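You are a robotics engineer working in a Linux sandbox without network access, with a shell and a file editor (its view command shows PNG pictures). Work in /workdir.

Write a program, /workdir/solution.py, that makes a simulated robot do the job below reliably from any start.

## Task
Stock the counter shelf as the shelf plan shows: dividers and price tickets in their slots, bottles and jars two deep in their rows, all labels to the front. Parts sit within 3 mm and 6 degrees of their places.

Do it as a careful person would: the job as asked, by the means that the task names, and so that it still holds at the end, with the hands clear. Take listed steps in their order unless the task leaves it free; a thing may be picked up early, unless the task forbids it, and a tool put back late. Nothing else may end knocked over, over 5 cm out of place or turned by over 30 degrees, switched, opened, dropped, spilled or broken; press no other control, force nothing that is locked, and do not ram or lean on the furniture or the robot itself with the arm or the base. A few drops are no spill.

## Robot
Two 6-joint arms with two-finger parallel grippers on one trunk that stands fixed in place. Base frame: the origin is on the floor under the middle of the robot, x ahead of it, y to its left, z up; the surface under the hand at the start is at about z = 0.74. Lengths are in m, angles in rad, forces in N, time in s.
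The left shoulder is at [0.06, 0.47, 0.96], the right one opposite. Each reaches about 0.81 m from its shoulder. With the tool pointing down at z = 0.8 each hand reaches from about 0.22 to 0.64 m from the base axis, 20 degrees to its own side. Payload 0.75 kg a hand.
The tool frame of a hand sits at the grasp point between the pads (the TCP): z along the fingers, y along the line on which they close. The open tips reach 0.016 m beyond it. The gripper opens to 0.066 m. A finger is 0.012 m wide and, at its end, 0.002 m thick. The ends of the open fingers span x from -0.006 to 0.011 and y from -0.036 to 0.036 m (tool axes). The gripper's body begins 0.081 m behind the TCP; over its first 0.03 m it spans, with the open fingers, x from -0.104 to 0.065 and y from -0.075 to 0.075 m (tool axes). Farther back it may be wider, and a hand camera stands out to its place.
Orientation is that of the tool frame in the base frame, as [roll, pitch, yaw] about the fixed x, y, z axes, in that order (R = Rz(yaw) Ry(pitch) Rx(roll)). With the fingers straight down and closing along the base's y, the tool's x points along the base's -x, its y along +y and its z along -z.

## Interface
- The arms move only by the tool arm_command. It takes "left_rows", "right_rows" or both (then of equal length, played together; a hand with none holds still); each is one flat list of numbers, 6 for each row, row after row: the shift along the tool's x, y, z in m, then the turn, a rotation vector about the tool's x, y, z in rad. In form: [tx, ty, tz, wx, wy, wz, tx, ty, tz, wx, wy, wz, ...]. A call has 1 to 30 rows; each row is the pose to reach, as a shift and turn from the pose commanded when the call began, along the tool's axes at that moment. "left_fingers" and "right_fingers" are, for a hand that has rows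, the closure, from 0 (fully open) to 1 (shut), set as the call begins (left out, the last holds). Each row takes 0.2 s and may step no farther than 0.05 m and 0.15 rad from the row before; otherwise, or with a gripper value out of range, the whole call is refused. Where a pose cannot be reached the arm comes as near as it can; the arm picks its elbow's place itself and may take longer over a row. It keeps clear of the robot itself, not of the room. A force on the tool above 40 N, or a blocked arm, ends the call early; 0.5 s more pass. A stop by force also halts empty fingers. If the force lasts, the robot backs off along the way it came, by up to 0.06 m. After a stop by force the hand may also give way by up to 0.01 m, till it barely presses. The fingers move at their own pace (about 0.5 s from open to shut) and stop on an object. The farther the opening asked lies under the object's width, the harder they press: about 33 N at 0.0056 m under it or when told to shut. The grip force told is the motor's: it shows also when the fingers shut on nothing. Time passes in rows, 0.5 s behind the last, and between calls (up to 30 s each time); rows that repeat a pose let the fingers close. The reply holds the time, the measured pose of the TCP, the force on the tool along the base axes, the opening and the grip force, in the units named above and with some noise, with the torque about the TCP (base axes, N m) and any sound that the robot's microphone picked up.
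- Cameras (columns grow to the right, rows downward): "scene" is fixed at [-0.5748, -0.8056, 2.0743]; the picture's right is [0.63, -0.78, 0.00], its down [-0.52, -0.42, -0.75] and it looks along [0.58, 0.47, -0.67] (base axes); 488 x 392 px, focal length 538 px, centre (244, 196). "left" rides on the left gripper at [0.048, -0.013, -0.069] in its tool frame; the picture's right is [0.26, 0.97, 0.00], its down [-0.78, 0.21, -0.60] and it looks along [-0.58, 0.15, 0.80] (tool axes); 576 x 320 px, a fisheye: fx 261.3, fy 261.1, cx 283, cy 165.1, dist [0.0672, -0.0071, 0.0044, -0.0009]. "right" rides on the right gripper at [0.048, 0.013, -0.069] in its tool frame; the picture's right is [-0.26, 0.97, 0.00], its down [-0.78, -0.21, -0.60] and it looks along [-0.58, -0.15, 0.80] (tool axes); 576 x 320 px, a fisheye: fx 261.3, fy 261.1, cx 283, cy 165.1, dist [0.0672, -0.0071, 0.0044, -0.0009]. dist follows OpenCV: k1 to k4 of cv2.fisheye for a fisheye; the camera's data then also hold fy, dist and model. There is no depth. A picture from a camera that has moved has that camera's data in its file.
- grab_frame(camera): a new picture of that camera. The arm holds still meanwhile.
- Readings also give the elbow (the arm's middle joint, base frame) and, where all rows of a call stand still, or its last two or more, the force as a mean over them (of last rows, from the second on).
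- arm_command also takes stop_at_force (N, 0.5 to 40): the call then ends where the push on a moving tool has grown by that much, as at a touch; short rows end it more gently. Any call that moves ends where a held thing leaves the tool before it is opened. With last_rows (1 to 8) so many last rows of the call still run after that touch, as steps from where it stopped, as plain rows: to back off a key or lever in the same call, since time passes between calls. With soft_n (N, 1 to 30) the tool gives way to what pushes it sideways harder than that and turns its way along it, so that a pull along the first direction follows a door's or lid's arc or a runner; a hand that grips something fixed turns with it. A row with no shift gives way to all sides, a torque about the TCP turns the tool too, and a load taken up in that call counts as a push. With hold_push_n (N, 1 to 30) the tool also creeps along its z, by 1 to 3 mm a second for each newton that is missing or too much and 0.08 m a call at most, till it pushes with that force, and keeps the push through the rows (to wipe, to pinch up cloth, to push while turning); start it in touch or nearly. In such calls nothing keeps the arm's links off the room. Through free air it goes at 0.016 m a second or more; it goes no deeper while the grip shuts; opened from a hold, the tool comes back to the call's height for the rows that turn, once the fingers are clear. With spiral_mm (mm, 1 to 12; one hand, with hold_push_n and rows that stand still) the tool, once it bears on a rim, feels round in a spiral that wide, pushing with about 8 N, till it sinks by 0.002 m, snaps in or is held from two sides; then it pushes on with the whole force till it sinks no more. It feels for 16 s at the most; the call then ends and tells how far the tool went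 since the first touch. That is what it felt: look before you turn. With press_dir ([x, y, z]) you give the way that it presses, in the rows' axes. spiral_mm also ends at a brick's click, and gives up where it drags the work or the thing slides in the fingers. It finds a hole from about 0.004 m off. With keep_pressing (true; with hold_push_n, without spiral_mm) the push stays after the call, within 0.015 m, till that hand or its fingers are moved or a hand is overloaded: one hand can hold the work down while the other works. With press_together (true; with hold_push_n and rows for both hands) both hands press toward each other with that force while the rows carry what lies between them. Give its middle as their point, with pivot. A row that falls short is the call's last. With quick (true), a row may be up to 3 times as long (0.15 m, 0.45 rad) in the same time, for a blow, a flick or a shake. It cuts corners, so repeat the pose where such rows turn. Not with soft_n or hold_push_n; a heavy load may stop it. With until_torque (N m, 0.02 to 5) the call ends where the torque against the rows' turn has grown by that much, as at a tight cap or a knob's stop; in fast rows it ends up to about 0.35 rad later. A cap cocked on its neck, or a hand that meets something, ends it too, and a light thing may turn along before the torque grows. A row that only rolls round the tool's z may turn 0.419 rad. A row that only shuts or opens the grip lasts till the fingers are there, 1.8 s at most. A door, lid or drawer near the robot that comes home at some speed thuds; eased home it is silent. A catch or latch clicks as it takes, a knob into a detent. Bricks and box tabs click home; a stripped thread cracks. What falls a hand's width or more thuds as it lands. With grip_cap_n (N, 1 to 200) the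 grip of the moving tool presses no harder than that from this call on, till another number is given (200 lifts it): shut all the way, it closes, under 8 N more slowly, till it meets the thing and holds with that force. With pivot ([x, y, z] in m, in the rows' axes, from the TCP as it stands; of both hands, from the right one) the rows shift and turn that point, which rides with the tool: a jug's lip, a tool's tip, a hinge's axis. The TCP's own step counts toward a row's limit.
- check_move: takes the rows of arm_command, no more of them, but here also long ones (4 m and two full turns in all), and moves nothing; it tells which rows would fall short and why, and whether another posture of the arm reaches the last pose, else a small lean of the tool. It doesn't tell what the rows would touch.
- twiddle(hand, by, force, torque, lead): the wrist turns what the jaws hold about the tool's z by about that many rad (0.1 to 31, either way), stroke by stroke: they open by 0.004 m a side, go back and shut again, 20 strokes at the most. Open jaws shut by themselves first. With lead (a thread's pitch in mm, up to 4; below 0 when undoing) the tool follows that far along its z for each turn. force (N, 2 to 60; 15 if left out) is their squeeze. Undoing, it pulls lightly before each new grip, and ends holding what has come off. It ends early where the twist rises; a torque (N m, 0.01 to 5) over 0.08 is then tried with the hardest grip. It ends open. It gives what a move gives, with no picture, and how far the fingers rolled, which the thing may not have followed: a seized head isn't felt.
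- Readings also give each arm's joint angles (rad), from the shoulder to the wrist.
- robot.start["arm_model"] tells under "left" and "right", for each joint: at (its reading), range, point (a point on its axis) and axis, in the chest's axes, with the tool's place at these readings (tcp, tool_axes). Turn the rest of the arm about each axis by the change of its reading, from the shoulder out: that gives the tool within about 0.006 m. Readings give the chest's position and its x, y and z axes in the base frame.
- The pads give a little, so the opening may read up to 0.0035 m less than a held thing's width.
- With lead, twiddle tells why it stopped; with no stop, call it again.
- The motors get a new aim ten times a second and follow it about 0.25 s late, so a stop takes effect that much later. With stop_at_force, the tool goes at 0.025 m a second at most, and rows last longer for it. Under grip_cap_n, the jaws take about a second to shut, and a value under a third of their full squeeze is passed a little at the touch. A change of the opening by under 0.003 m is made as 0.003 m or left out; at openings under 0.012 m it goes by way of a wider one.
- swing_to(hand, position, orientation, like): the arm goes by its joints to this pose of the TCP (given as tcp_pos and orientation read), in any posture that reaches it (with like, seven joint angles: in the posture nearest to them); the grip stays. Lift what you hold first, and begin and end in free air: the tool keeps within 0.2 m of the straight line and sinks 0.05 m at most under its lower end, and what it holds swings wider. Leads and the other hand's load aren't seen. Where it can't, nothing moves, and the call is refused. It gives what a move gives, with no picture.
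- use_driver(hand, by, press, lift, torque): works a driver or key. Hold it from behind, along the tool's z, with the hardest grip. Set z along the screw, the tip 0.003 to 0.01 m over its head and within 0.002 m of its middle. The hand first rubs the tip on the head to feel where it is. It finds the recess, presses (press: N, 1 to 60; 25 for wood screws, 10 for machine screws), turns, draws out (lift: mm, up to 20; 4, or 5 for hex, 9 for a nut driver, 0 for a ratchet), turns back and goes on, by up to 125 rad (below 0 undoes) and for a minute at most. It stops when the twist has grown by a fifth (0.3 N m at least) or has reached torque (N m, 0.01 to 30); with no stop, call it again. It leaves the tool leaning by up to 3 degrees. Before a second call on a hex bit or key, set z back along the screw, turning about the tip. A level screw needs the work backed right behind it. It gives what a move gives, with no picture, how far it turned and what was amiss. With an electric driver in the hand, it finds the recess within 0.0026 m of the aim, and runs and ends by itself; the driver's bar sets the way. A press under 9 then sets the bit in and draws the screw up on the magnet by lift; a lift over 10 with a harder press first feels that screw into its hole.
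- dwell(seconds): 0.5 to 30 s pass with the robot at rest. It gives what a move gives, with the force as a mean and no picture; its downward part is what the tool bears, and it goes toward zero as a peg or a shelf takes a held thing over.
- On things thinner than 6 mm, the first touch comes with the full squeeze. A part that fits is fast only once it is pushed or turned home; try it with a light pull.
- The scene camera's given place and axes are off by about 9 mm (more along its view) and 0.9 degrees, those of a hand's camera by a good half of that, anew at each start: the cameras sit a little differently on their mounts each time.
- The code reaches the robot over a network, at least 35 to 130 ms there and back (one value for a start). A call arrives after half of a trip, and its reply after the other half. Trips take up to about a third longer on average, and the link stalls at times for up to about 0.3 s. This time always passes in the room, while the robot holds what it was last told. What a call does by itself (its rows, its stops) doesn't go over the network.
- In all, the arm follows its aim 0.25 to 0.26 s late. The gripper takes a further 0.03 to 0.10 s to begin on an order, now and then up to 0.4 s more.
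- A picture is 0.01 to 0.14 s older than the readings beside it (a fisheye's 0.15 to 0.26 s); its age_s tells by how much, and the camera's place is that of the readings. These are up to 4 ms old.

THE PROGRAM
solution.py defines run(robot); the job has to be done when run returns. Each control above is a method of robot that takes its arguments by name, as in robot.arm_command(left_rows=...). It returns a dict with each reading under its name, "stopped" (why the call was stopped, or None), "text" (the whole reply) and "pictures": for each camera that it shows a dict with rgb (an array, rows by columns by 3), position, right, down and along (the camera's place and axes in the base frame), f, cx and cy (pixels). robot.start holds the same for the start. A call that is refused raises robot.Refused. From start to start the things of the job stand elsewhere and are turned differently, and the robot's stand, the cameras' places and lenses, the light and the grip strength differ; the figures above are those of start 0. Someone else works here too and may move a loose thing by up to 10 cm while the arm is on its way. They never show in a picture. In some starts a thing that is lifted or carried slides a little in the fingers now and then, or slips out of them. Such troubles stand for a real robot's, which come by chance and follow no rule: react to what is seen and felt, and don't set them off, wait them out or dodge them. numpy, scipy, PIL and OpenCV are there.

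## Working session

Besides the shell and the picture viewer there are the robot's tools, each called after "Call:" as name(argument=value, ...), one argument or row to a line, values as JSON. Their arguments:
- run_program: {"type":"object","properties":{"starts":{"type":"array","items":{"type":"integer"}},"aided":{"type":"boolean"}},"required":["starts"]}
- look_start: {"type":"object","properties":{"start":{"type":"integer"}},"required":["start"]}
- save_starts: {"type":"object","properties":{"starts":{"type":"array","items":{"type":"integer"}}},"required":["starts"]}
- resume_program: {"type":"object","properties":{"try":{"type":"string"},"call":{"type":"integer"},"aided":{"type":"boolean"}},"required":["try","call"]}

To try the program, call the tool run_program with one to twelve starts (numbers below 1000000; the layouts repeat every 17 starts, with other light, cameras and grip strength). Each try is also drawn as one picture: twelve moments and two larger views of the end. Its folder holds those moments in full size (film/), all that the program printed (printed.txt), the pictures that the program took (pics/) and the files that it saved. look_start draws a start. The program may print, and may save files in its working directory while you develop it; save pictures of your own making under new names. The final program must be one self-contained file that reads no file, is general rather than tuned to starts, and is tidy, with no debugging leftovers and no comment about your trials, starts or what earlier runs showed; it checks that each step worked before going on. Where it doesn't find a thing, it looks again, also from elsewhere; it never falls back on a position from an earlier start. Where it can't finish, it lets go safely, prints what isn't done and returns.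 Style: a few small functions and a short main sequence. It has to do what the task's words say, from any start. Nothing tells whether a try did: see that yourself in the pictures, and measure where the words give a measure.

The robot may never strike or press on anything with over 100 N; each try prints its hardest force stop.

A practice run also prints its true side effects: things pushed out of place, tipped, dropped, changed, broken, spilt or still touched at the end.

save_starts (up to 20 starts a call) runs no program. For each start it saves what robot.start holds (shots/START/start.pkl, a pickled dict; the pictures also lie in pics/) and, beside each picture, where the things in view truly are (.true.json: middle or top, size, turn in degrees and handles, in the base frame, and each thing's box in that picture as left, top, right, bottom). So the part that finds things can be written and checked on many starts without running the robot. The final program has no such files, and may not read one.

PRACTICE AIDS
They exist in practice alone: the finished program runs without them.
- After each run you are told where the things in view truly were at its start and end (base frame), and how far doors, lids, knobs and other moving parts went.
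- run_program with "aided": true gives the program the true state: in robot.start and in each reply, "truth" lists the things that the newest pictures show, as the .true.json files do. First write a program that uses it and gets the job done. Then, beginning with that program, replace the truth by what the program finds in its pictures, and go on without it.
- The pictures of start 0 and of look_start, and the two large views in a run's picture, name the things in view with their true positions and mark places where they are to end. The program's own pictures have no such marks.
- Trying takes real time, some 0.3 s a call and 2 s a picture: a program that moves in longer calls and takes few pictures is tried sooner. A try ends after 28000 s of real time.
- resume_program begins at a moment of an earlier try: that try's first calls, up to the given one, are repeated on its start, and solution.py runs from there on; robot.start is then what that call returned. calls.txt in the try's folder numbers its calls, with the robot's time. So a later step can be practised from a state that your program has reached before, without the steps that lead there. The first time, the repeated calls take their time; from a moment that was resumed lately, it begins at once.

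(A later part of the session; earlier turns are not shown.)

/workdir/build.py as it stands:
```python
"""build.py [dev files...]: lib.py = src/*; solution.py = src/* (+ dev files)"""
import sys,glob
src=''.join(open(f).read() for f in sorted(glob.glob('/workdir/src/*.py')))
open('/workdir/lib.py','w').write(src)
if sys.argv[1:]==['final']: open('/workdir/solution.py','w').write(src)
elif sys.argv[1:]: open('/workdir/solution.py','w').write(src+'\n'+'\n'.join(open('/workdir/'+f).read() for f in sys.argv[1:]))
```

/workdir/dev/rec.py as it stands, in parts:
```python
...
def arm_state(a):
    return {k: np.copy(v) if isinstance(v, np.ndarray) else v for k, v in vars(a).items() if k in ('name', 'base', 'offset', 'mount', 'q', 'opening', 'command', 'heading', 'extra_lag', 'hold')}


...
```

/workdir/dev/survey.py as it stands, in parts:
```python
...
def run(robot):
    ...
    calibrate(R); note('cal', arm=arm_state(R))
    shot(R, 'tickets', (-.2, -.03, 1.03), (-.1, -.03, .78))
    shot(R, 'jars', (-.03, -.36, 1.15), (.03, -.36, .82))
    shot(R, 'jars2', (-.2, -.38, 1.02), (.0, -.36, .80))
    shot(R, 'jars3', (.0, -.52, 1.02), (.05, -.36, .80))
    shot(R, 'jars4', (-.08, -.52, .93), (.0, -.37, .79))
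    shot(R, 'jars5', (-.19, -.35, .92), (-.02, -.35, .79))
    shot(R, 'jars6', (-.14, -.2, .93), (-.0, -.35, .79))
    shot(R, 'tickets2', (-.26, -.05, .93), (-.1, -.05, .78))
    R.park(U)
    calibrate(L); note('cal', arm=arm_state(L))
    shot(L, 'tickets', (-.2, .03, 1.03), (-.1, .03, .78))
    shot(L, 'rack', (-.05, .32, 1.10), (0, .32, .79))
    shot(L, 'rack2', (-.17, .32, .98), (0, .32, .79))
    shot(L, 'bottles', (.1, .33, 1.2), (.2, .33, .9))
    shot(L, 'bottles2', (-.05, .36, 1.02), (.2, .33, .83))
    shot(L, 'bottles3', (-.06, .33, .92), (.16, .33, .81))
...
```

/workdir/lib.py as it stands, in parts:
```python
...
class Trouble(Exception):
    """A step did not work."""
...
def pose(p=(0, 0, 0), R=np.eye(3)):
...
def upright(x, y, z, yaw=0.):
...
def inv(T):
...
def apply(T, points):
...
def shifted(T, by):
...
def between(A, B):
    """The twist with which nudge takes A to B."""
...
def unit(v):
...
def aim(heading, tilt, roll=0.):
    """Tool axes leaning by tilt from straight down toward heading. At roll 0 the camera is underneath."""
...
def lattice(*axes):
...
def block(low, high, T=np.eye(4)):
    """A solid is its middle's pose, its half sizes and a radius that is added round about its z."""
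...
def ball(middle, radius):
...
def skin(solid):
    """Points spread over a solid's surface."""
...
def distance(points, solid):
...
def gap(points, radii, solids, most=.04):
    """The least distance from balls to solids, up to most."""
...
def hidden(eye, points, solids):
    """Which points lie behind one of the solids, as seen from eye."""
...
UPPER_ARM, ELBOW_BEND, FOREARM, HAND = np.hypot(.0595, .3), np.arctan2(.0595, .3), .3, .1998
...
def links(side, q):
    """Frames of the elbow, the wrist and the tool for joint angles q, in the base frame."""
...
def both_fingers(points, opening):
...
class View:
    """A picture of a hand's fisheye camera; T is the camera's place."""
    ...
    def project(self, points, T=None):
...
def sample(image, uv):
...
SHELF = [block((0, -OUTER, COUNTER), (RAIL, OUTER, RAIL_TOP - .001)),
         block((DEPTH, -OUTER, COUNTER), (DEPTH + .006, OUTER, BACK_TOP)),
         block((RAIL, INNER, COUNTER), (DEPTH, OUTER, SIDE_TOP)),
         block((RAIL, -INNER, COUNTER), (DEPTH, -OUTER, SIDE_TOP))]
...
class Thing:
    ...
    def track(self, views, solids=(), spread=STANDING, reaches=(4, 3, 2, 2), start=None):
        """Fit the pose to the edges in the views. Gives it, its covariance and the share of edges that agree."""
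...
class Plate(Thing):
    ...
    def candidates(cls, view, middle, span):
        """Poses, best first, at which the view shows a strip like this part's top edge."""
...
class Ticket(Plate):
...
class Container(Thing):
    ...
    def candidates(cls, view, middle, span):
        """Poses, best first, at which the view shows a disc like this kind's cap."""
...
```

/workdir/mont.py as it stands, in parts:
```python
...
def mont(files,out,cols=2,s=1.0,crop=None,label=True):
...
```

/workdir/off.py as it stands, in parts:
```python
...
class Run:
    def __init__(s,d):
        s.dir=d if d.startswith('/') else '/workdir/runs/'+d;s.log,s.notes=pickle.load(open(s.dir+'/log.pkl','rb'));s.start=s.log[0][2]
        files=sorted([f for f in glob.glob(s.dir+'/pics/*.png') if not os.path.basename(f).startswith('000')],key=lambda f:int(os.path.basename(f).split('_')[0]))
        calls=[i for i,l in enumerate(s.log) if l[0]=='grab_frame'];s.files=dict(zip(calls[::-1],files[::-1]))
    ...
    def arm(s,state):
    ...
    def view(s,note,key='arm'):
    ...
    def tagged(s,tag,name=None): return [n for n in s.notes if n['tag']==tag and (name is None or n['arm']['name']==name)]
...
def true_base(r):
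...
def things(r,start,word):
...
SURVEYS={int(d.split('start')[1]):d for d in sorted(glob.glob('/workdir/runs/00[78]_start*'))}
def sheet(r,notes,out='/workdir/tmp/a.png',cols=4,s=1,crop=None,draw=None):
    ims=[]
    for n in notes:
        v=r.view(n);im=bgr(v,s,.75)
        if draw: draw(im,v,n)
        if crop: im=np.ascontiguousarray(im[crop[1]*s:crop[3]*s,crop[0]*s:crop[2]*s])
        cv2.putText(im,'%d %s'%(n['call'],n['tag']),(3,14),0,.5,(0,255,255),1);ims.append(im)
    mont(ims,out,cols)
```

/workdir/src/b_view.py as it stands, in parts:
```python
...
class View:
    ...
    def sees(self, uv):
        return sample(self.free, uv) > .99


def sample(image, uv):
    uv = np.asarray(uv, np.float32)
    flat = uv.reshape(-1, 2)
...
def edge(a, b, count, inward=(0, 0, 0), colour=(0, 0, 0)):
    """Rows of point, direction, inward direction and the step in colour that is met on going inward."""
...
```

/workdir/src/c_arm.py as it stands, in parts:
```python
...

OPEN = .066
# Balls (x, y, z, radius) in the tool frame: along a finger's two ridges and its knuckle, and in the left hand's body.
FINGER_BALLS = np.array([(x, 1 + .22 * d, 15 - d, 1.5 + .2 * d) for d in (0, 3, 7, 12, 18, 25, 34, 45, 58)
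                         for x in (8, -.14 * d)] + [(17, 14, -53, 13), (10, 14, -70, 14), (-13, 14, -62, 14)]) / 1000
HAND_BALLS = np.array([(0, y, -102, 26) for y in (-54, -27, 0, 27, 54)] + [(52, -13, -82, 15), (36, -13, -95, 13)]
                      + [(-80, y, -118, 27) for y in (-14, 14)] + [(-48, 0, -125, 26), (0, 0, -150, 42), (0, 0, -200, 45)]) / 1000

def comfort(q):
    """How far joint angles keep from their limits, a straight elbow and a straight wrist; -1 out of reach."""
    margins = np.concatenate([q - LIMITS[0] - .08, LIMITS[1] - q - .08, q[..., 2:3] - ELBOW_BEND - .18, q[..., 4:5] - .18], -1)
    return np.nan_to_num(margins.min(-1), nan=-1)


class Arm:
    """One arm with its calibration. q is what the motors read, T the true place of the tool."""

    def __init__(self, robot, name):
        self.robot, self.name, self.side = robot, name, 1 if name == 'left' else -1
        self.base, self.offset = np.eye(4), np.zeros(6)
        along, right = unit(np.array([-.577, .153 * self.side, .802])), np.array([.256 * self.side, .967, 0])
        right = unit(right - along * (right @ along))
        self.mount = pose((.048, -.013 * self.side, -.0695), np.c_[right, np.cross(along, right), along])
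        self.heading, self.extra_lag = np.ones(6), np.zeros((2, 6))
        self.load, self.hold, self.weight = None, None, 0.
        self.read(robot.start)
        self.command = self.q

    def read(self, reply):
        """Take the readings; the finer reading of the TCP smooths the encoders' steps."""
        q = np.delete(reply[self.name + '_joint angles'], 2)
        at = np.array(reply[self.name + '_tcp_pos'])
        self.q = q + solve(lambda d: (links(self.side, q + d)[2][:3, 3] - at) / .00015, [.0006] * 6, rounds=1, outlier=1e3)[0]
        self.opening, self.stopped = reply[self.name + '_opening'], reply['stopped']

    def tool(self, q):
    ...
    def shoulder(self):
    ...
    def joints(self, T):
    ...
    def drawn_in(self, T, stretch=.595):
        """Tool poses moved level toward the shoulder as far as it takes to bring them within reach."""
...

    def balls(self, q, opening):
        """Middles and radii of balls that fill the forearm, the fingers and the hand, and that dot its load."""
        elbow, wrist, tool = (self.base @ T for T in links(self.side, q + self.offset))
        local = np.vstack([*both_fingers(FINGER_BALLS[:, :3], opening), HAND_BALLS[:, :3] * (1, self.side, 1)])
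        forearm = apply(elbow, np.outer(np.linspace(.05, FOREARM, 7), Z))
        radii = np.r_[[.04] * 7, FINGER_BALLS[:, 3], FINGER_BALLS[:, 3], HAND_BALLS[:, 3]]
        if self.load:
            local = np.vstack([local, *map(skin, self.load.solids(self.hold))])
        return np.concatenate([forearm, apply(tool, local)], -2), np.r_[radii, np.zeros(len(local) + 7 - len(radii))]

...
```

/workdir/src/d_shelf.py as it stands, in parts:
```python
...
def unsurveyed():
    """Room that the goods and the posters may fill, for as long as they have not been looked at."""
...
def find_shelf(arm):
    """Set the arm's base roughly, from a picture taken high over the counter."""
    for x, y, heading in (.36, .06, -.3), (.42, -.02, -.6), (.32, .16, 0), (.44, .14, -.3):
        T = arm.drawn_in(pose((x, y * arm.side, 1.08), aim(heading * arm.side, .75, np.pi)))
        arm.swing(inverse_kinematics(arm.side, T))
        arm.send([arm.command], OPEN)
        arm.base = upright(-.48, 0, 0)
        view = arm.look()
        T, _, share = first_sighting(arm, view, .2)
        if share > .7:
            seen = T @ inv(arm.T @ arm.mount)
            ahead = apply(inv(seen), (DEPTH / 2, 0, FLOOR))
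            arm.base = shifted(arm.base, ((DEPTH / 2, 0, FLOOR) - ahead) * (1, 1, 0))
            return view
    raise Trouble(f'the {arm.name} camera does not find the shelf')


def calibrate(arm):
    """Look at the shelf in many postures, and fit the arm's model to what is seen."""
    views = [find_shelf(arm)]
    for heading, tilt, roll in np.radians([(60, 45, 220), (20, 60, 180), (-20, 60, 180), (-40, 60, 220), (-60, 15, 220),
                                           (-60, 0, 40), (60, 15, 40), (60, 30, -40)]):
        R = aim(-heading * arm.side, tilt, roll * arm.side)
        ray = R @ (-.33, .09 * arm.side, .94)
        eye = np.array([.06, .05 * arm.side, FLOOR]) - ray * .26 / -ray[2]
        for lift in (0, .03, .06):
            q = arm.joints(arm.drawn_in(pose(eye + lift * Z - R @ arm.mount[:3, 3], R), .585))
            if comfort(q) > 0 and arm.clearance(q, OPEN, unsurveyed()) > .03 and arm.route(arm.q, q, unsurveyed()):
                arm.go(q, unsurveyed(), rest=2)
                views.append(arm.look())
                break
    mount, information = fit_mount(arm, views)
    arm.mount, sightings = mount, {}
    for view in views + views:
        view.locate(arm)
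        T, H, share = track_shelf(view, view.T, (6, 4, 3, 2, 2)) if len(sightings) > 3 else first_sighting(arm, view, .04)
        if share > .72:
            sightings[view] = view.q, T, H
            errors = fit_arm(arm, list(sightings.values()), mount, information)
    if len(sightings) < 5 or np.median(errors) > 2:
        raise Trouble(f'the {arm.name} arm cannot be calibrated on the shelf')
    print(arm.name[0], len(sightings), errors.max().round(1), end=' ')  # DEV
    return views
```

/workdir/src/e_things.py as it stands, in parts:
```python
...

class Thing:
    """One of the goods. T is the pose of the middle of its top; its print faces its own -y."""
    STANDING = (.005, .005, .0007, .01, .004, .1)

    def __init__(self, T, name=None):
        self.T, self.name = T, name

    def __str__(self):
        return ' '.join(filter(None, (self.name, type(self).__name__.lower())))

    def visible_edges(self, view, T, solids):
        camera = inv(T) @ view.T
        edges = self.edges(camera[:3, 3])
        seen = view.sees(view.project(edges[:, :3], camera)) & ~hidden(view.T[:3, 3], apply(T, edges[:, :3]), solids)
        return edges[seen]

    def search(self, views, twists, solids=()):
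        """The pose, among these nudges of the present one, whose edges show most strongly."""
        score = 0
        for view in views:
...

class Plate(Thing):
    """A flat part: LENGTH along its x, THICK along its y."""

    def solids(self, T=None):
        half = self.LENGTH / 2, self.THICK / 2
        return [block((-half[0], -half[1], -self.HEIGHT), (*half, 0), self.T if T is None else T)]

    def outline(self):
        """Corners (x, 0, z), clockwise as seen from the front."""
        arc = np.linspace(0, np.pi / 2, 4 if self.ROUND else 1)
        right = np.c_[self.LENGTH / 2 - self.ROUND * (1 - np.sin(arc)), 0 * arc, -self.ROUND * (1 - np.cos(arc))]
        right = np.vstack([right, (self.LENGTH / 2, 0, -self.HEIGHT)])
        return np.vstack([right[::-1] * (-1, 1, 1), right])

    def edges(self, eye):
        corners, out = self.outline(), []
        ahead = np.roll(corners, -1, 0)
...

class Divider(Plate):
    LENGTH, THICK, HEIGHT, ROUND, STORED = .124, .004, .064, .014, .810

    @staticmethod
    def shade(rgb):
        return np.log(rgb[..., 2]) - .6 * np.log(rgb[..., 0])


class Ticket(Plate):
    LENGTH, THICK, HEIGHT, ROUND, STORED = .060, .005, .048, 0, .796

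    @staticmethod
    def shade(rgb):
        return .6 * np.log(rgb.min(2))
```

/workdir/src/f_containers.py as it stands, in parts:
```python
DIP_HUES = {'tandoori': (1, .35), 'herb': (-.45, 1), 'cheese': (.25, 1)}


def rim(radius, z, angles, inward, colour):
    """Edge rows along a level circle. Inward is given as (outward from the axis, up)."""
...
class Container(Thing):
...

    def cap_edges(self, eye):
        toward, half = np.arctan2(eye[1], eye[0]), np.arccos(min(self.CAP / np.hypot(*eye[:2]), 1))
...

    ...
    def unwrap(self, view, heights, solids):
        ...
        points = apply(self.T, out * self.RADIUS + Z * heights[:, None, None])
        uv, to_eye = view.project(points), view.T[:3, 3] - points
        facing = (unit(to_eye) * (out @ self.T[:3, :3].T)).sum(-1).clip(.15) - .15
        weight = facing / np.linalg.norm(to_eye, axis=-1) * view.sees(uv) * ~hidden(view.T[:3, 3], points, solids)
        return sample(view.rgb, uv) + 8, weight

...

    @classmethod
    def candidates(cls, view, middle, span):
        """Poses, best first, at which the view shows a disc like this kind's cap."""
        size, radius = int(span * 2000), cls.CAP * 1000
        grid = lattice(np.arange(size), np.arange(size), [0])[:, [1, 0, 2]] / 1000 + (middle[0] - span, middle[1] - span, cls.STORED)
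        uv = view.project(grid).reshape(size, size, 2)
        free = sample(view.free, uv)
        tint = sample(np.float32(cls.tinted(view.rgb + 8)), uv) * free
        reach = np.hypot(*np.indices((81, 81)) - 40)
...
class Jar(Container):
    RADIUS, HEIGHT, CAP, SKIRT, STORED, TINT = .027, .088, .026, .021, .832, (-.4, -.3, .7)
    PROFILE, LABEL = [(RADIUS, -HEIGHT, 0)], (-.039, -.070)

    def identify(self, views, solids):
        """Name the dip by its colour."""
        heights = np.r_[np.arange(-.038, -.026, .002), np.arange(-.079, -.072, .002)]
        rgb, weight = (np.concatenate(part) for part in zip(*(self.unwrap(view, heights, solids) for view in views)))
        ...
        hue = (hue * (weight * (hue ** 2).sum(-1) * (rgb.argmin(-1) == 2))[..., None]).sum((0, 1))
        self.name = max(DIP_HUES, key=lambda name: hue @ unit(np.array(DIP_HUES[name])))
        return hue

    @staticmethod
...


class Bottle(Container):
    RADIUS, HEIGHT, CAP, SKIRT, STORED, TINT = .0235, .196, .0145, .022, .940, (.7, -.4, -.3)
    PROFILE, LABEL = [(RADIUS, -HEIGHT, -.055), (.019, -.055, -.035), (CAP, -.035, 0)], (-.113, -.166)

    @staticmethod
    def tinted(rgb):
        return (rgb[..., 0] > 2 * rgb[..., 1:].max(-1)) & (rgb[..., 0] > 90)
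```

```bash
cd /workdir && python3 - <<'E'
s=open('src/c_arm.py').read()
s=s.replace("""        self.heading, self.extra_lag = np.ones(6), np.zeros((2, 6))
        self.load, self.hold, self.weight = None, None, 0.
        self.read(robot.start)
        self.command = self.q
""","""        self.heading, self.bias = np.ones(6), np.zeros(6)
        self.load = self.hold = None
        self.read(robot.start)
        self.command = self.target = self.q
""")
s=s.replace('''"""One arm with its calibration. q is what the motors read, T the true place of the tool."""''','''"""One arm with its calibration. q is what the motors read, T the true place of the tool, hold the load's place in it."""''')
s=s.replace("""        self.opening, self.stopped = reply[self.name + '_opening'], reply['stopped']
""","""        self.opening = reply[self.name + '_opening']
        if self.load:
            self.load.T = self.T @ self.hold
""")
old=s[s.index("    def balls("):]
new='''    def raised(self, T, height):
        """Joint angles for a tool pose, with only the shoulder lifted by this height."""
        return self.joints(T) - np.eye(6)[1] * height / np.hypot(*(T[:2, 3] - self.shoulder[:2]))

    def balls(self, q, opening):
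        """Middles and radii of balls that fill the forearm, the fingers and the hand."""
        elbow, _, tool = (self.base @ T for T in links(self.side, q + self.offset))
        forearm = apply(elbow, np.outer(np.linspace(.05, FOREARM, 7), Z))
        local, radii = hand_balls(opening, self.side)
        return np.concatenate([forearm, apply(tool, local)], -2), np.r_[[.04] * 7, radii]

    def solids(self, q=None, opening=None):
        return [ball(*b) for b in zip(*self.balls(self.q if q is None else q, self.opening if opening is None else opening))]

    def clearance(self, q, opening, solids, load=()):
        """The room between the solids and the arm, with a load given as solids in the tool frame."""
        room = gap(*self.balls(q, opening), solids)
        for points in map(skin, load):
            room = np.minimum(room, gap(apply(self.tool(q), points), np.zeros(len(points)), solids))
        return room

    def look(self):
        return View(self.robot.grab_frame(camera=self.name)['pictures'][self.name], self)

    def lag(self, q, heading):
        """By how much joints that move this way rest off their command, from friction and weight."""
        out = np.hypot(*(links(self.side, q)[1][:2, 3] - shoulder(self.side)[:2]))
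        rising = np.array([.002, .012 + .066 * out, .016, .002, .002, .003])
        falling = np.array([-.002, .004, .001, -.001, -.002, -.003])
        return np.where(heading < 0, rising, falling) + self.bias

    def swing(self, q):
        T = links(self.side, q)[2]
        self.read(self.robot.swing_to(hand=self.name, position=T[:3, 3].tolist(), like=np.insert(q, 2, 0).tolist(),
                                      orientation=Rotation.from_matrix(T[:3, :3]).as_euler('xyz').tolist()))
        self.command, self.target = q, self.q

    def send(self, commands, opening=None):
        """Play joint commands as rows, putting in more rows where a step would be too long."""
        rows, options = [self.command], {}
        for q in commands:
            step = between(*links(self.side, np.array([rows[-1], q]))[2])
            count = int(max(np.linalg.norm(step[:3]) / .04, np.linalg.norm(step[3:]) / .12)) + 1
            rows += list(np.linspace(rows[-1], q, count + 1)[1:])
        if opening is not None:
            options[self.name + '_fingers'] = float(np.clip(1 - opening / OPEN, 0, 1))
        for first in range(0, len(rows) - 1, 30):
            poses = links(self.side, np.array(rows[first:first + 31]))[2]
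            options[self.name + '_rows'] = between(poses[0], poses[1:]).ravel().tolist()
            reply = self.robot.arm_command(**options)
            self.read(reply)
            self.command = rows[first + len(poses) - 1]
            if reply['stopped']:
                self.swing(self.q)
                raise Trouble(f'the {self.name} arm {reply["stopped"]}')

    def grip(self, opening):
        self.send([self.command] * 2, opening)

    def follow(self, path, rest=1, opening=None):
        """Lead the joints along a path, with each command set ahead by the joint's lag."""
        commands, before = [], self.target
        for q in path:
            moving = abs(q - before) > .001
            self.heading = np.where(moving, np.sign(q - before), self.heading)
            before = np.where(moving, q, before)
            commands.append(q - self.lag(q, self.heading))
        self.target = path[-1]
        self.send(commands + commands[-1:] * rest, opening)

    def straight(self, q, goal):
        """Joint angles along the tool's straight way from q to a pose."""
        start = self.tool(q)
        step = between(start, goal)
        t = np.linspace(0, 1, int(max(np.linalg.norm(step[:3]) / .005, np.linalg.norm(step[3:]) / .03)) + 2)[:, None]
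        return self.joints(start @ pose(t * step[:3], Rotation.from_rotvec(t * step[3:]).as_matrix()))

    def paced(self, path, pace):
        """The path in rows that each move the tool by about pace."""
        T = self.tool(path)
        step = between(T[:-1], T[1:])
        size = np.max([np.linalg.norm(step[:, :3], axis=1), np.linalg.norm(step[:, 3:], axis=1) / 3, abs(np.diff(path, axis=0)).max(1) / 4], 0)
        length = np.r_[0, np.cumsum(size + 1e-9)]
        at = np.linspace(0, length[-1], int(length[-1] / pace) + 2)[1:]
        return np.stack([np.interp(at, length, joint) for joint in path.T], 1)

    def line(self, goal, pace=.012):
        path = self.straight(self.target, goal)
        if np.isnan(path).any():
            raise Trouble(f'the {self.name} arm does not reach that far')
        self.follow(self.paced(path, pace))

    def miss(self, goal, point=(0, 0, 0)):
        return apply(self.T, point) - apply(goal, point)

    def settle(self, target, point=(0, 0, 0), within=(.001, .001, .002), tries=5):
        """Rest with a point of the tool frame at its place for these joint angles. Joints stick, so each try starts afresh from above."""
        goal = self.tool(target)
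        back = self.joints(self.drawn_in(shifted(goal, Z * .008), .604)) - target
        back[2:] = np.copysign(np.maximum(abs(back[2:]), .014), back[2:])
        for attempt in range(tries + 1):
            self.follow([target + back * s for s in (1, 1, .7, .45, .25, .1, 0)] if attempt else self.paced(np.array([self.target, target]), .004))
            if np.linalg.norm(self.miss(goal, point) / within) < 1:
                return True
            self.bias = self.bias + .5 * (self.q - target).clip(-.02, .02)
        return False

    def level_way(self, start, goal):
        """Joint angles between two postures along which a load stays upright."""
        t = np.linspace(0, 1, 30)
        wrists = (self.base @ links(self.side, np.linspace(start, goal, 30) + self.offset)[1])[:, :3, 3]
        first, last = self.tool(np.array([start, goal]))[:, :3, :3]
        R = Rotation.from_rotvec(np.outer(t, Rotation.from_matrix(last @ first.T).as_rotvec())).as_matrix() @ first
        return self.joints(pose(wrists + HAND * R[:, :, 2], R))

    def route(self, start, goal, solids, opening=OPEN, load=()):
        """Legs of a clear way between two postures, over the top where need be; None if there is none."""
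        if np.isnan([start, goal]).any():
            return None
        ends = self.tool(np.array([start, goal]))
        margins = np.minimum(self.clearance(np.array([start, goal]), opening, solids, load) - .004, .018)
        for height in np.arange(ends[:, 2, 3].min(), 1.25, .02):
            for stretch in .602, .56, .5:
                tops = self.drawn_in(shifted(ends, np.outer(np.maximum(height - ends[:, 2, 3], 0), Z)), stretch)
                up, down = self.straight(start, tops[0]), self.straight(goal, tops[1])[::-1]
                if np.isnan(up).any() or np.isnan(down).any():
                    continue
                across = self.level_way(up[-1], down[0]) if load else np.linspace(up[-1], down[0], 30)
                whole = np.vstack([up, across, down])
                if comfort(whole).min() > -.1 and abs(np.diff(whole, axis=0)).max() < .3 and all(
                        self.clearance(leg, opening, solids, load).min() > margin for leg, margin in zip((across, up, down), (.018, *margins))):
                    return [leg for leg in (up, across, down) if abs(leg[-1] - leg[0]).max() > .01] or [np.array([start, goal])]
        return None

    def go(self, goal, solids):
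        """Go to a posture by a clear way, more slowly with a load."""
        legs = self.route(self.target, goal, solids, self.opening, self.load.solids(self.hold) if self.load else ())
        if legs is None:
            raise Trouble(f'the {self.name} arm finds no clear way')
        self.bias = np.zeros(6)
        self.follow(np.vstack([np.vstack([self.paced(leg, .024 if self.load else .036), leg[-1]]) for leg in legs]))

    def look_at(self, marks, toward, reach, solids):
        """Take a picture of the marks, as nearly as can be from this far off in the direction toward."""
        choices = lattice(np.radians(np.arange(-180, 180, 12)), np.radians(np.arange(0, 111, 10)), (0, np.pi), (.8, 1, 1.25, 1.6, 2.1))
        R = aim(*choices[:, :3].T)
        back = -R @ unit(np.array([-.62, .16 * self.side, .77]))
        eyes = np.mean(marks, 0) + back * reach * choices[:, 3:]
        q = self.joints(pose(eyes - R @ self.mount[:3, 3], R))
        cost = (3 * ((back - unit(np.array(toward, float))) ** 2).sum(1) + abs(np.log(choices[:, 3]))
                + .05 * abs(q - self.q).sum(1) + .1 * np.maximum(abs(q[:, 3]) - 1.5, 0))
        fit = np.flatnonzero(comfort(q) > 0)
        fit = fit[np.argsort(cost[fit])][:500]
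        fit = fit[self.clearance(q[fit], OPEN, solids) > .022]
        cost = cost[fit] + 3 * hidden(eyes[fit, None], marks, [s for s in solids if distance(marks, s).min() > 0]).mean(1)
        for k in fit[np.argsort(cost)][:6]:
            if self.route(self.target, q[k], solids):
                if self.opening < OPEN - .003:
                    self.grip(OPEN)
                self.go(q[k], solids)
                return self.look()
        raise Trouble(f'the {self.name} arm finds no place to look from')

    def park(self, solids):
        q = self.joints(self.base @ pose((.24, .47 * self.side, 1.06), aim(0, 0)))
        if abs(q - self.target).max() > .05:
            self.go(q, solids)


'''
s=s.replace(old,new)
s=s.replace('''def comfort(q):''','''def hand_balls(opening, side):
    return (np.vstack([*both_fingers(FINGER_BALLS[:, :3], opening), HAND_BALLS[:, :3] * (1, side, 1)]),
            np.r_[FINGER_BALLS[:, 3], FINGER_BALLS[:, 3], HAND_BALLS[:, 3]])


def comfort(q):''')
open('src/c_arm.py','w').write(s)
s=open('src/d_shelf.py').read()
s=s.replace("arm.go(q, unsurveyed(), rest=2)","arm.go(q, unsurveyed())").replace("        arm.send([arm.command], OPEN)\n","        arm.grip(OPEN)\n")
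open('src/d_shelf.py','w').write(s)
s=open('dev/rec.py').read()
s=s.replace("'extra_lag'","'bias', 'target'")
open('dev/rec.py','w').write(s)
E
export OMP_NUM_THREADS=1 OPENBLAS_NUM_THREADS=1; rm -f tmp/a.png; python3 build.py; cat > tmp/t6.py <<'E'
import sys;sys.path.insert(0,'/workdir')
from off import *
ims=[]
for s in(17,21,24):
    r=Run(SURVEYS[s])
    for n in r.tagged('tickets2')[:1]:
        v=r.view(n);C=Ticket.candidates(v,np.array((-.1,0)),.25)
        for T in sorted(C[:4],key=lambda T:-T[1,3]):
            if T[1,0]>0: T=T@upright(0,0,0,np.pi)
            t=Ticket(T);T,_,sh=t.track([v],[block((-.5,-.8,.7),(.5,.8,.760))])
            P=apply(T,lattice(np.arange(-.04,.04,.00025),[-.0025],np.arange(.008,-.052,-.00025))).reshape(320,240,3).transpose(1,0,2)
            im=np.uint8(sample(v.rgb,v.project(P)))[...,::-1].copy();cv2.putText(im,'%.2f'%sh,(3,14),0,.5,(0,255,255),1);ims.append(im)
mont(ims,'/workdir/tmp/a.png',4)
E
python3 tmp/t6.py
```

```text
(no output)
```

View /workdir/tmp/a.png

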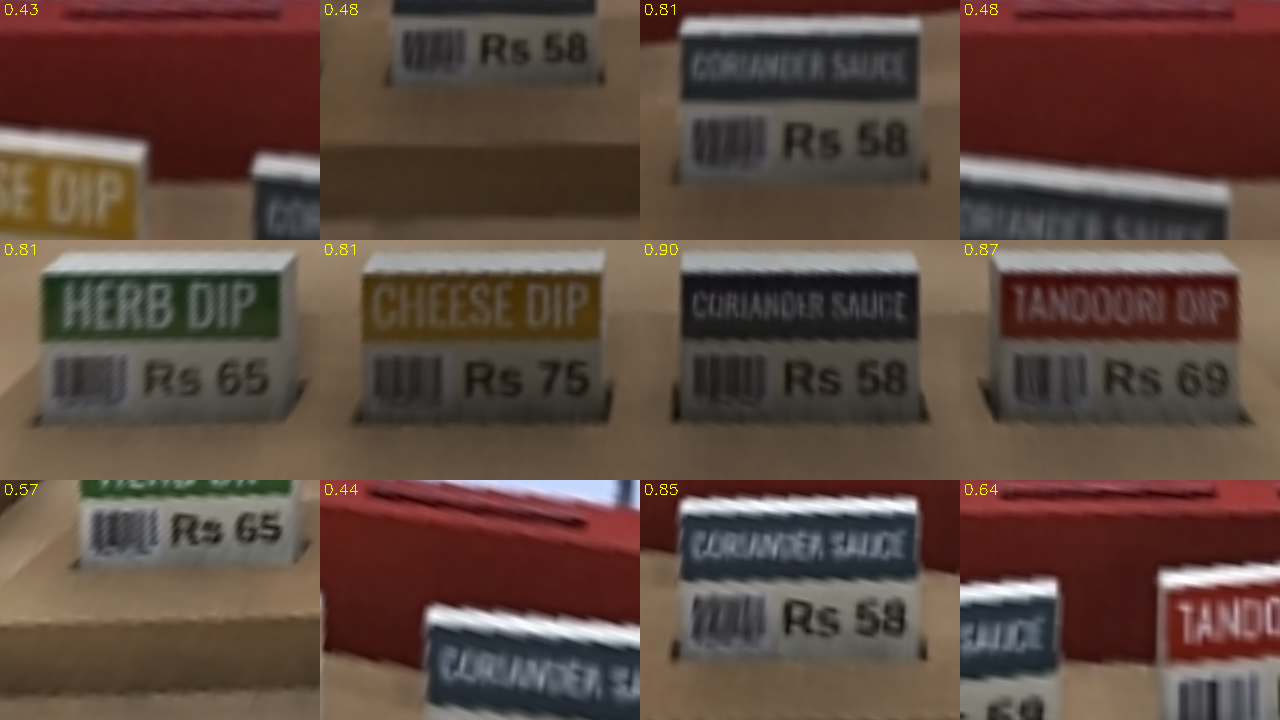

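```bash
cd /workdir && python3 - <<'E'
s=open('src/e_things.py').read()
old=s[s.index("class Thing:"):s.index("    def visible_edges")]
s=s.replace(old,'''class Thing:
    """One of the goods. T is the pose of the middle of its top; its print faces its own -y."""
    STANDING = (.005, .005, .0007, .01, .004, .1)

    def __init__(self, T, name=None):
        self.T, self.name, self.stocked = T, name, False

    def __str__(self):
        return ' '.join(filter(None, (self.name, type(self).__name__.lower())))

    def marks(self):
        """Points on its upper part that a look should take in."""
        return np.vstack([skin(solid) for solid in self.solids()])[::2]

    def identify(self, views, solids):
        """Name the thing by its colours, and tell whether they fit its kind."""
        return True

''')
old=s[s.index("class Plate(Thing):"):s.index("    def outline")]
s=s.replace(old,'''class Plate(Thing):
    """A flat part: LENGTH along its x, THICK along its y."""

    def solids(self, T=None):
        x, y, T = self.LENGTH / 2, self.THICK / 2, self.T if T is None else T
        return [block((cut - x, -y, -self.HEIGHT), (x - cut, y, cut - self.ROUND / 2), T) for cut in {0, self.ROUND / 2}]

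    @classmethod
    def grasps(cls):
        """Tool poses with the pads on the two faces, just under the top, and a cost for each."""
        heading, tilt, roll, shift = lattice((0, np.pi), np.radians(np.arange(0, 76, 5)), (0, np.pi), cls.SHIFTS).T
        R = aim(heading, tilt, roll)
        return pose(np.outer(shift * np.cos(heading), X) - .013 * Z - R @ PAD, R), .2 * abs(tilt - .4) + .5 * abs(shift) / cls.LENGTH

''')
old=s[s.index("class Divider(Plate):"):]
s=s.replace(old,'''class Divider(Plate):
    LENGTH, THICK, HEIGHT, ROUND, STORED = .124, .004, .064, .014, .810
    COUNT, SOUGHT_AT, OPENING, SUNK, SHIFTS = 4, (0, .32, .79), .024, .014, (0, -.015, -.03, -.042)

    @staticmethod
    def shade(rgb):
        return np.log(rgb[..., 2]) - .6 * np.log(rgb[..., 0])


class Ticket(Plate):
    LENGTH, THICK, HEIGHT, ROUND, STORED = .060, .005, .048, 0, .796
    COUNT, SOUGHT_AT, OPENING, SUNK, SHIFTS = 4, (-.1, 0, .78), .018, .012, (.01, 0, -.01, -.02)
    # The logarithm of each header's colour, against the paper below it.
    HEADERS = {'coriander': (-.8, -.7, -.5), 'tandoori': (0, -1, -1.1), 'herb': (-.7, -.1, -.9), 'cheese': (.2, -.1, -1.4)}

    @staticmethod
    def shade(rgb):
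        return .6 * np.log(rgb.min(2))

    def edges(self, eye):
        header = edge((-.027, -.0025, -.017), (.027, -.0025, -.017), 10, -Z, (0, .3, .7))
        return np.vstack([super().edges(eye)] + [header] * int(eye[1] < -.4 * eye[2]))

    def identify(self, views, solids):
        self.T = self.T @ upright(0, 0, 0, np.pi * (self.T[0, 1] < 0))
        points = apply(self.T, lattice(np.arange(-.026, .027, .004), [-.0025], (-.003, -.0145, -.0195, -.035))).reshape(-1, 2, 2, 3)
        view = max(views, key=lambda v: v.shows(points, solids).mean() * -unit(v.T[:3, 3] - self.T[:3, 3]) @ self.T[:3, 1])
        rgb = np.log(sample(view.rgb, view.project(points)) + 12)
        paper = np.percentile(rgb[:, 1], 70, (0, 1))
        header = np.median(rgb[:, 0] - paper, (0, 1))
        self.name = min(self.HEADERS, key=lambda name: np.linalg.norm(unit(header) - unit(np.array(self.HEADERS[name]))))
        self.dev = header, paper  # DEV
        return np.linalg.norm(header) > .35 and unit(header) @ unit(np.array(self.HEADERS[self.name])) > .9 and np.ptp(paper) < .4


''')
s=s.replace("""        seen = view.sees(view.project(edges[:, :3], camera)) & ~hidden(view.T[:3, 3], apply(T, edges[:, :3]), solids)
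        return edges[seen]
""","""        return edges[view.shows(apply(T, edges[:, :3]), solids)]
""").replace("""        camera = inv(T) @ view.T
        edges = self.edges(camera[:3, 3])
""","""        edges = self.edges(apply(inv(T), view.T[:3, 3]))
""")
open('src/e_things.py','w').write(s)
s=open('src/b_view.py').read()
s=s.replace("""        return sample(self.free, uv) > .99
""","""        return sample(self.free, uv) > .99

    def shows(self, points, solids):
        return self.sees(self.project(points)) & ~hidden(self.T[:3, 3], points, solids)
""")
open('src/b_view.py','w').write(s)
s=open('src/c_arm.py').read()
s=s.replace("OPEN = .066\n","OPEN, PAD = .066, np.array([.004, 0, .011])\n")
open('src/c_arm.py','w').write(s)
s=open('src/f_containers.py').read()
s=s.replace("weight = facing / np.linalg.norm(to_eye, axis=-1) * view.sees(uv) * ~hidden(view.T[:3, 3], points, solids)\n        return sample(view.rgb, uv) + 8, weight","return sample(view.rgb, view.project(points)) + 8, facing / np.linalg.norm(to_eye, axis=-1) * view.shows(points, solids)")
s=s.replace("        uv, to_eye = view.project(points), view.T[:3, 3] - points\n","        to_eye = view.T[:3, 3] - points\n")
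s=s.replace("""        self.name = max(DIP_HUES, key=lambda name: hue @ unit(np.array(DIP_HUES[name])))
        return hue
""","""        self.name = max(self.HUES, key=lambda name: hue @ unit(np.array(self.HUES[name])))
        return True
""").replace("DIP_HUES = {'tandoori': (1, .35), 'herb': (-.45, 1), 'cheese': (.25, 1)}\n\n\n","").replace('''        """Name the dip by its colour."""\n''','')
s=s.replace("(-.039, -.070)\n","(-.039, -.070)\n    COUNT, SOUGHT_AT, OPENING = 6, (.03, -.36, .81), OPEN\n    # The logarithms of red to green and of green to blue in each dip.\n    HUES = {'tandoori': (1, .35), 'herb': (-.45, 1), 'cheese': (.35, 1)}\n")
s=s.replace("(-.113, -.166)\n","(-.113, -.166)\n    COUNT, SOUGHT_AT, OPENING = 4, (.2, .33, .9), .048\n\n    def identify(self, views, solids):\n        self.name = 'coriander'\n        return True\n")
s=s.replace('''    def cap_edges(self, eye):''','''    @classmethod
    def grasps(cls):
        """Tool poses with the pads on the cap, by tilt and roll and then by heading, and a cost for each tilt and roll."""
        tilt, roll = lattice(np.radians(np.arange(0, 91, 10)), (0, np.pi)).T
        R = aim(np.arange(TURNS) * 2 * np.pi / TURNS, tilt[:, None], roll[:, None])
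        return pose(-.011 * Z - R @ PAD, R), .1 * abs(tilt - .7)

    def cap_edges(self, eye):''')
s="TURNS = 72\n\n\n"+s
open('src/f_containers.py','w').write(s)
E
export OMP_NUM_THREADS=1 OPENBLAS_NUM_THREADS=1; python3 build.py; cat > tmp/t3.py <<'E'
import sys;sys.path.insert(0,'/workdir')
from off import *
import time
np.set_printoptions(precision=2)
H={};BASE=[block((-.5,-.8,.7),(.5,.8,.759))]+SHELF
for s,d in sorted(SURVEYS.items()):
    r=Run(d);B=true_base(r)
    for cls,tags,word in((Divider,('rack','rack2'),'divider'),(Ticket,('tickets','tickets2'),'ticket')):
        th=things(r,s,word);views=[r.view(n) for t in tags for n in r.tagged(t) if cls is Divider or n['arm']['name']=='right'];found=[]
        for v in views:
            for T in cls.candidates(v,np.array(cls.SOUGHT_AT),.22)[:10]:
                if all((abs(between(o.T,T)[:2])>(.02,.008)).any() for o in found): found.append(cls(T))
        o=''
        for p in found:
            ok=p.identify(views,BASE)
            p.T,cov,share=p.track(views,BASE,reaches=(6,4,3,2,2));ok=p.identify(views,BASE)
            sh=[p.track([v],BASE,spread=[1e-5]*6,reaches=(2,))[2] for v in views]
            t,e=min(((t,between(T,p.T)) for t,T in th),key=lambda e:np.linalg.norm(e[1][:2]));true=np.linalg.norm(e[:2])<.012
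            if true and cls is Ticket: H.setdefault(t['name'],[]).append(np.r_[p.dev[0],np.ptp(p.dev[1])])
            if true or (ok and share>.4): o+=' %s%s(%s)'%(('T' if cls is Divider or p.name in t['name'] else 'W') if true else 'F','' if ok else '!',','.join('%.0f'%(x*100) for x in sh))
        print(s,word[0],len(found),o)
for k,v in H.items(): print(k,np.median(v,0),np.min(v,0),np.max(v,0))
E
python3 tmp/t3.py
```

```text
17 d 14  T(79,77) T(62,65) T(69,80) T(77,72) F(47,54) F(0,48) F(0,59)
17 t 18  T(90,78) T(87,76) T(80,73) F(0,41) F(56,53)
18 d 11  T(79,78) T(70,89) T(76,90) F(55,29) F(51,52) F(50,61) T(62,93)
18 t 16  T(74,81) T(83,90) F(45,51) T(82,78) F(57,38) W(0,84)
19 d 13  T(67,79) T(71,81) T(93,97) F(86,38) F(58,0) T(70,89)
19 t 8  T!(86) T(93) W(81)
20 d 12  T(72,73) T(78,80) T(71,86) T(55,91) F(50,39) F(70,0) F(52,46) F(0,59)
20 t 10  T(90) T!(95) F(53) F(42)
21 d 16  T(72,85) T(61,93) F(71,38) T(61,42) F(26,68) T(70,92) F(12,70) F(33,61) F(39,63)
21 t 17  T(79,88) T(77,89) T(83,84) W(0,83)
22 d 10  T(64,85) T(52,84) T(50,90) T(70,81) F(0,60)
22 t 18  T(71,91) F(39,51) F(45,45) T(74,84)
24 d 15  T(66,78) T(81,93) T(75,89) F(59,33) F(51,40) F(55,39) F(14,60)
24 t 18  T(93,86) T(88,68) F(36,45) F(35,57)
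26 d 13  T(70,88) T(84,67) T(66,73) T(57,52) F(58,33) F(49,43) F(55,0) F(31,52) F(33,59)
26 t 18  T(87,81) T(95,92) F(56,45) W(83,74)
27 d 10  T(77,83) T(65,84) T(83,84) T(75,75) F(54,38) F(60,0) F(0,54) F(0,49)
27 t 17  T(90,86) T(79,79) T(74,10)
28 d 14  T(77,70) T(80,87) T(80,84) T(54,73) F(37,48) F(0,41) F(0,40)
28 t 10  T(98) T(90)
30 d 11  T(76,91) T(73,87) T(60,83) F(61,26) F(52,29) F(43,56) T(76,81) F(41,44) F(0,45)
30 t 18  T(79,84) T(92,93) W(0,83) T(70,83)
31 d 11  T(81,81) T(94,83) T(70,79) T(63,64) F(62,30) F(38,38) F(0,56) F(20,44)
31 t 16  T(90,88) W(91,55) T(78,69) F(0,53)
33 d 12  T(85,82) T(59,78) T(88,96) F(66,26) T(74,98) F(0,72) F(16,70) F(29,45) F(32,44)
33 t 18  T(90,87) F(57,57) T(76,86) W(0,80) F(0,54)
coriander price ticket [-0.91 -0.84 -0.73  0.1 ] [-1.24 -1.13 -0.88  0.02] [-0.37 -0.36 -0.32  0.19]
cheese price ticket [-0.06 -0.17 -0.52  0.15] [-0.11 -0.29 -1.03  0.08] [ 0.09 -0.01 -0.15  0.23]
tandoori price ticket [-0.32 -0.97 -1.1   0.19] [-0.43 -1.33 -1.42  0.08] [-0.23 -0.59 -0.66  0.25]
herb price ticket [-0.7  -0.5  -0.68  0.09] [-0.81 -0.55 -0.77  0.06] [-0.25 -0.18 -0.25  0.12]/workdir/lib.py:74: RuntimeWarning: invalid value encountered in divide
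  return v / np.linalg.norm(v, axis=-1, keepdims=True)
```

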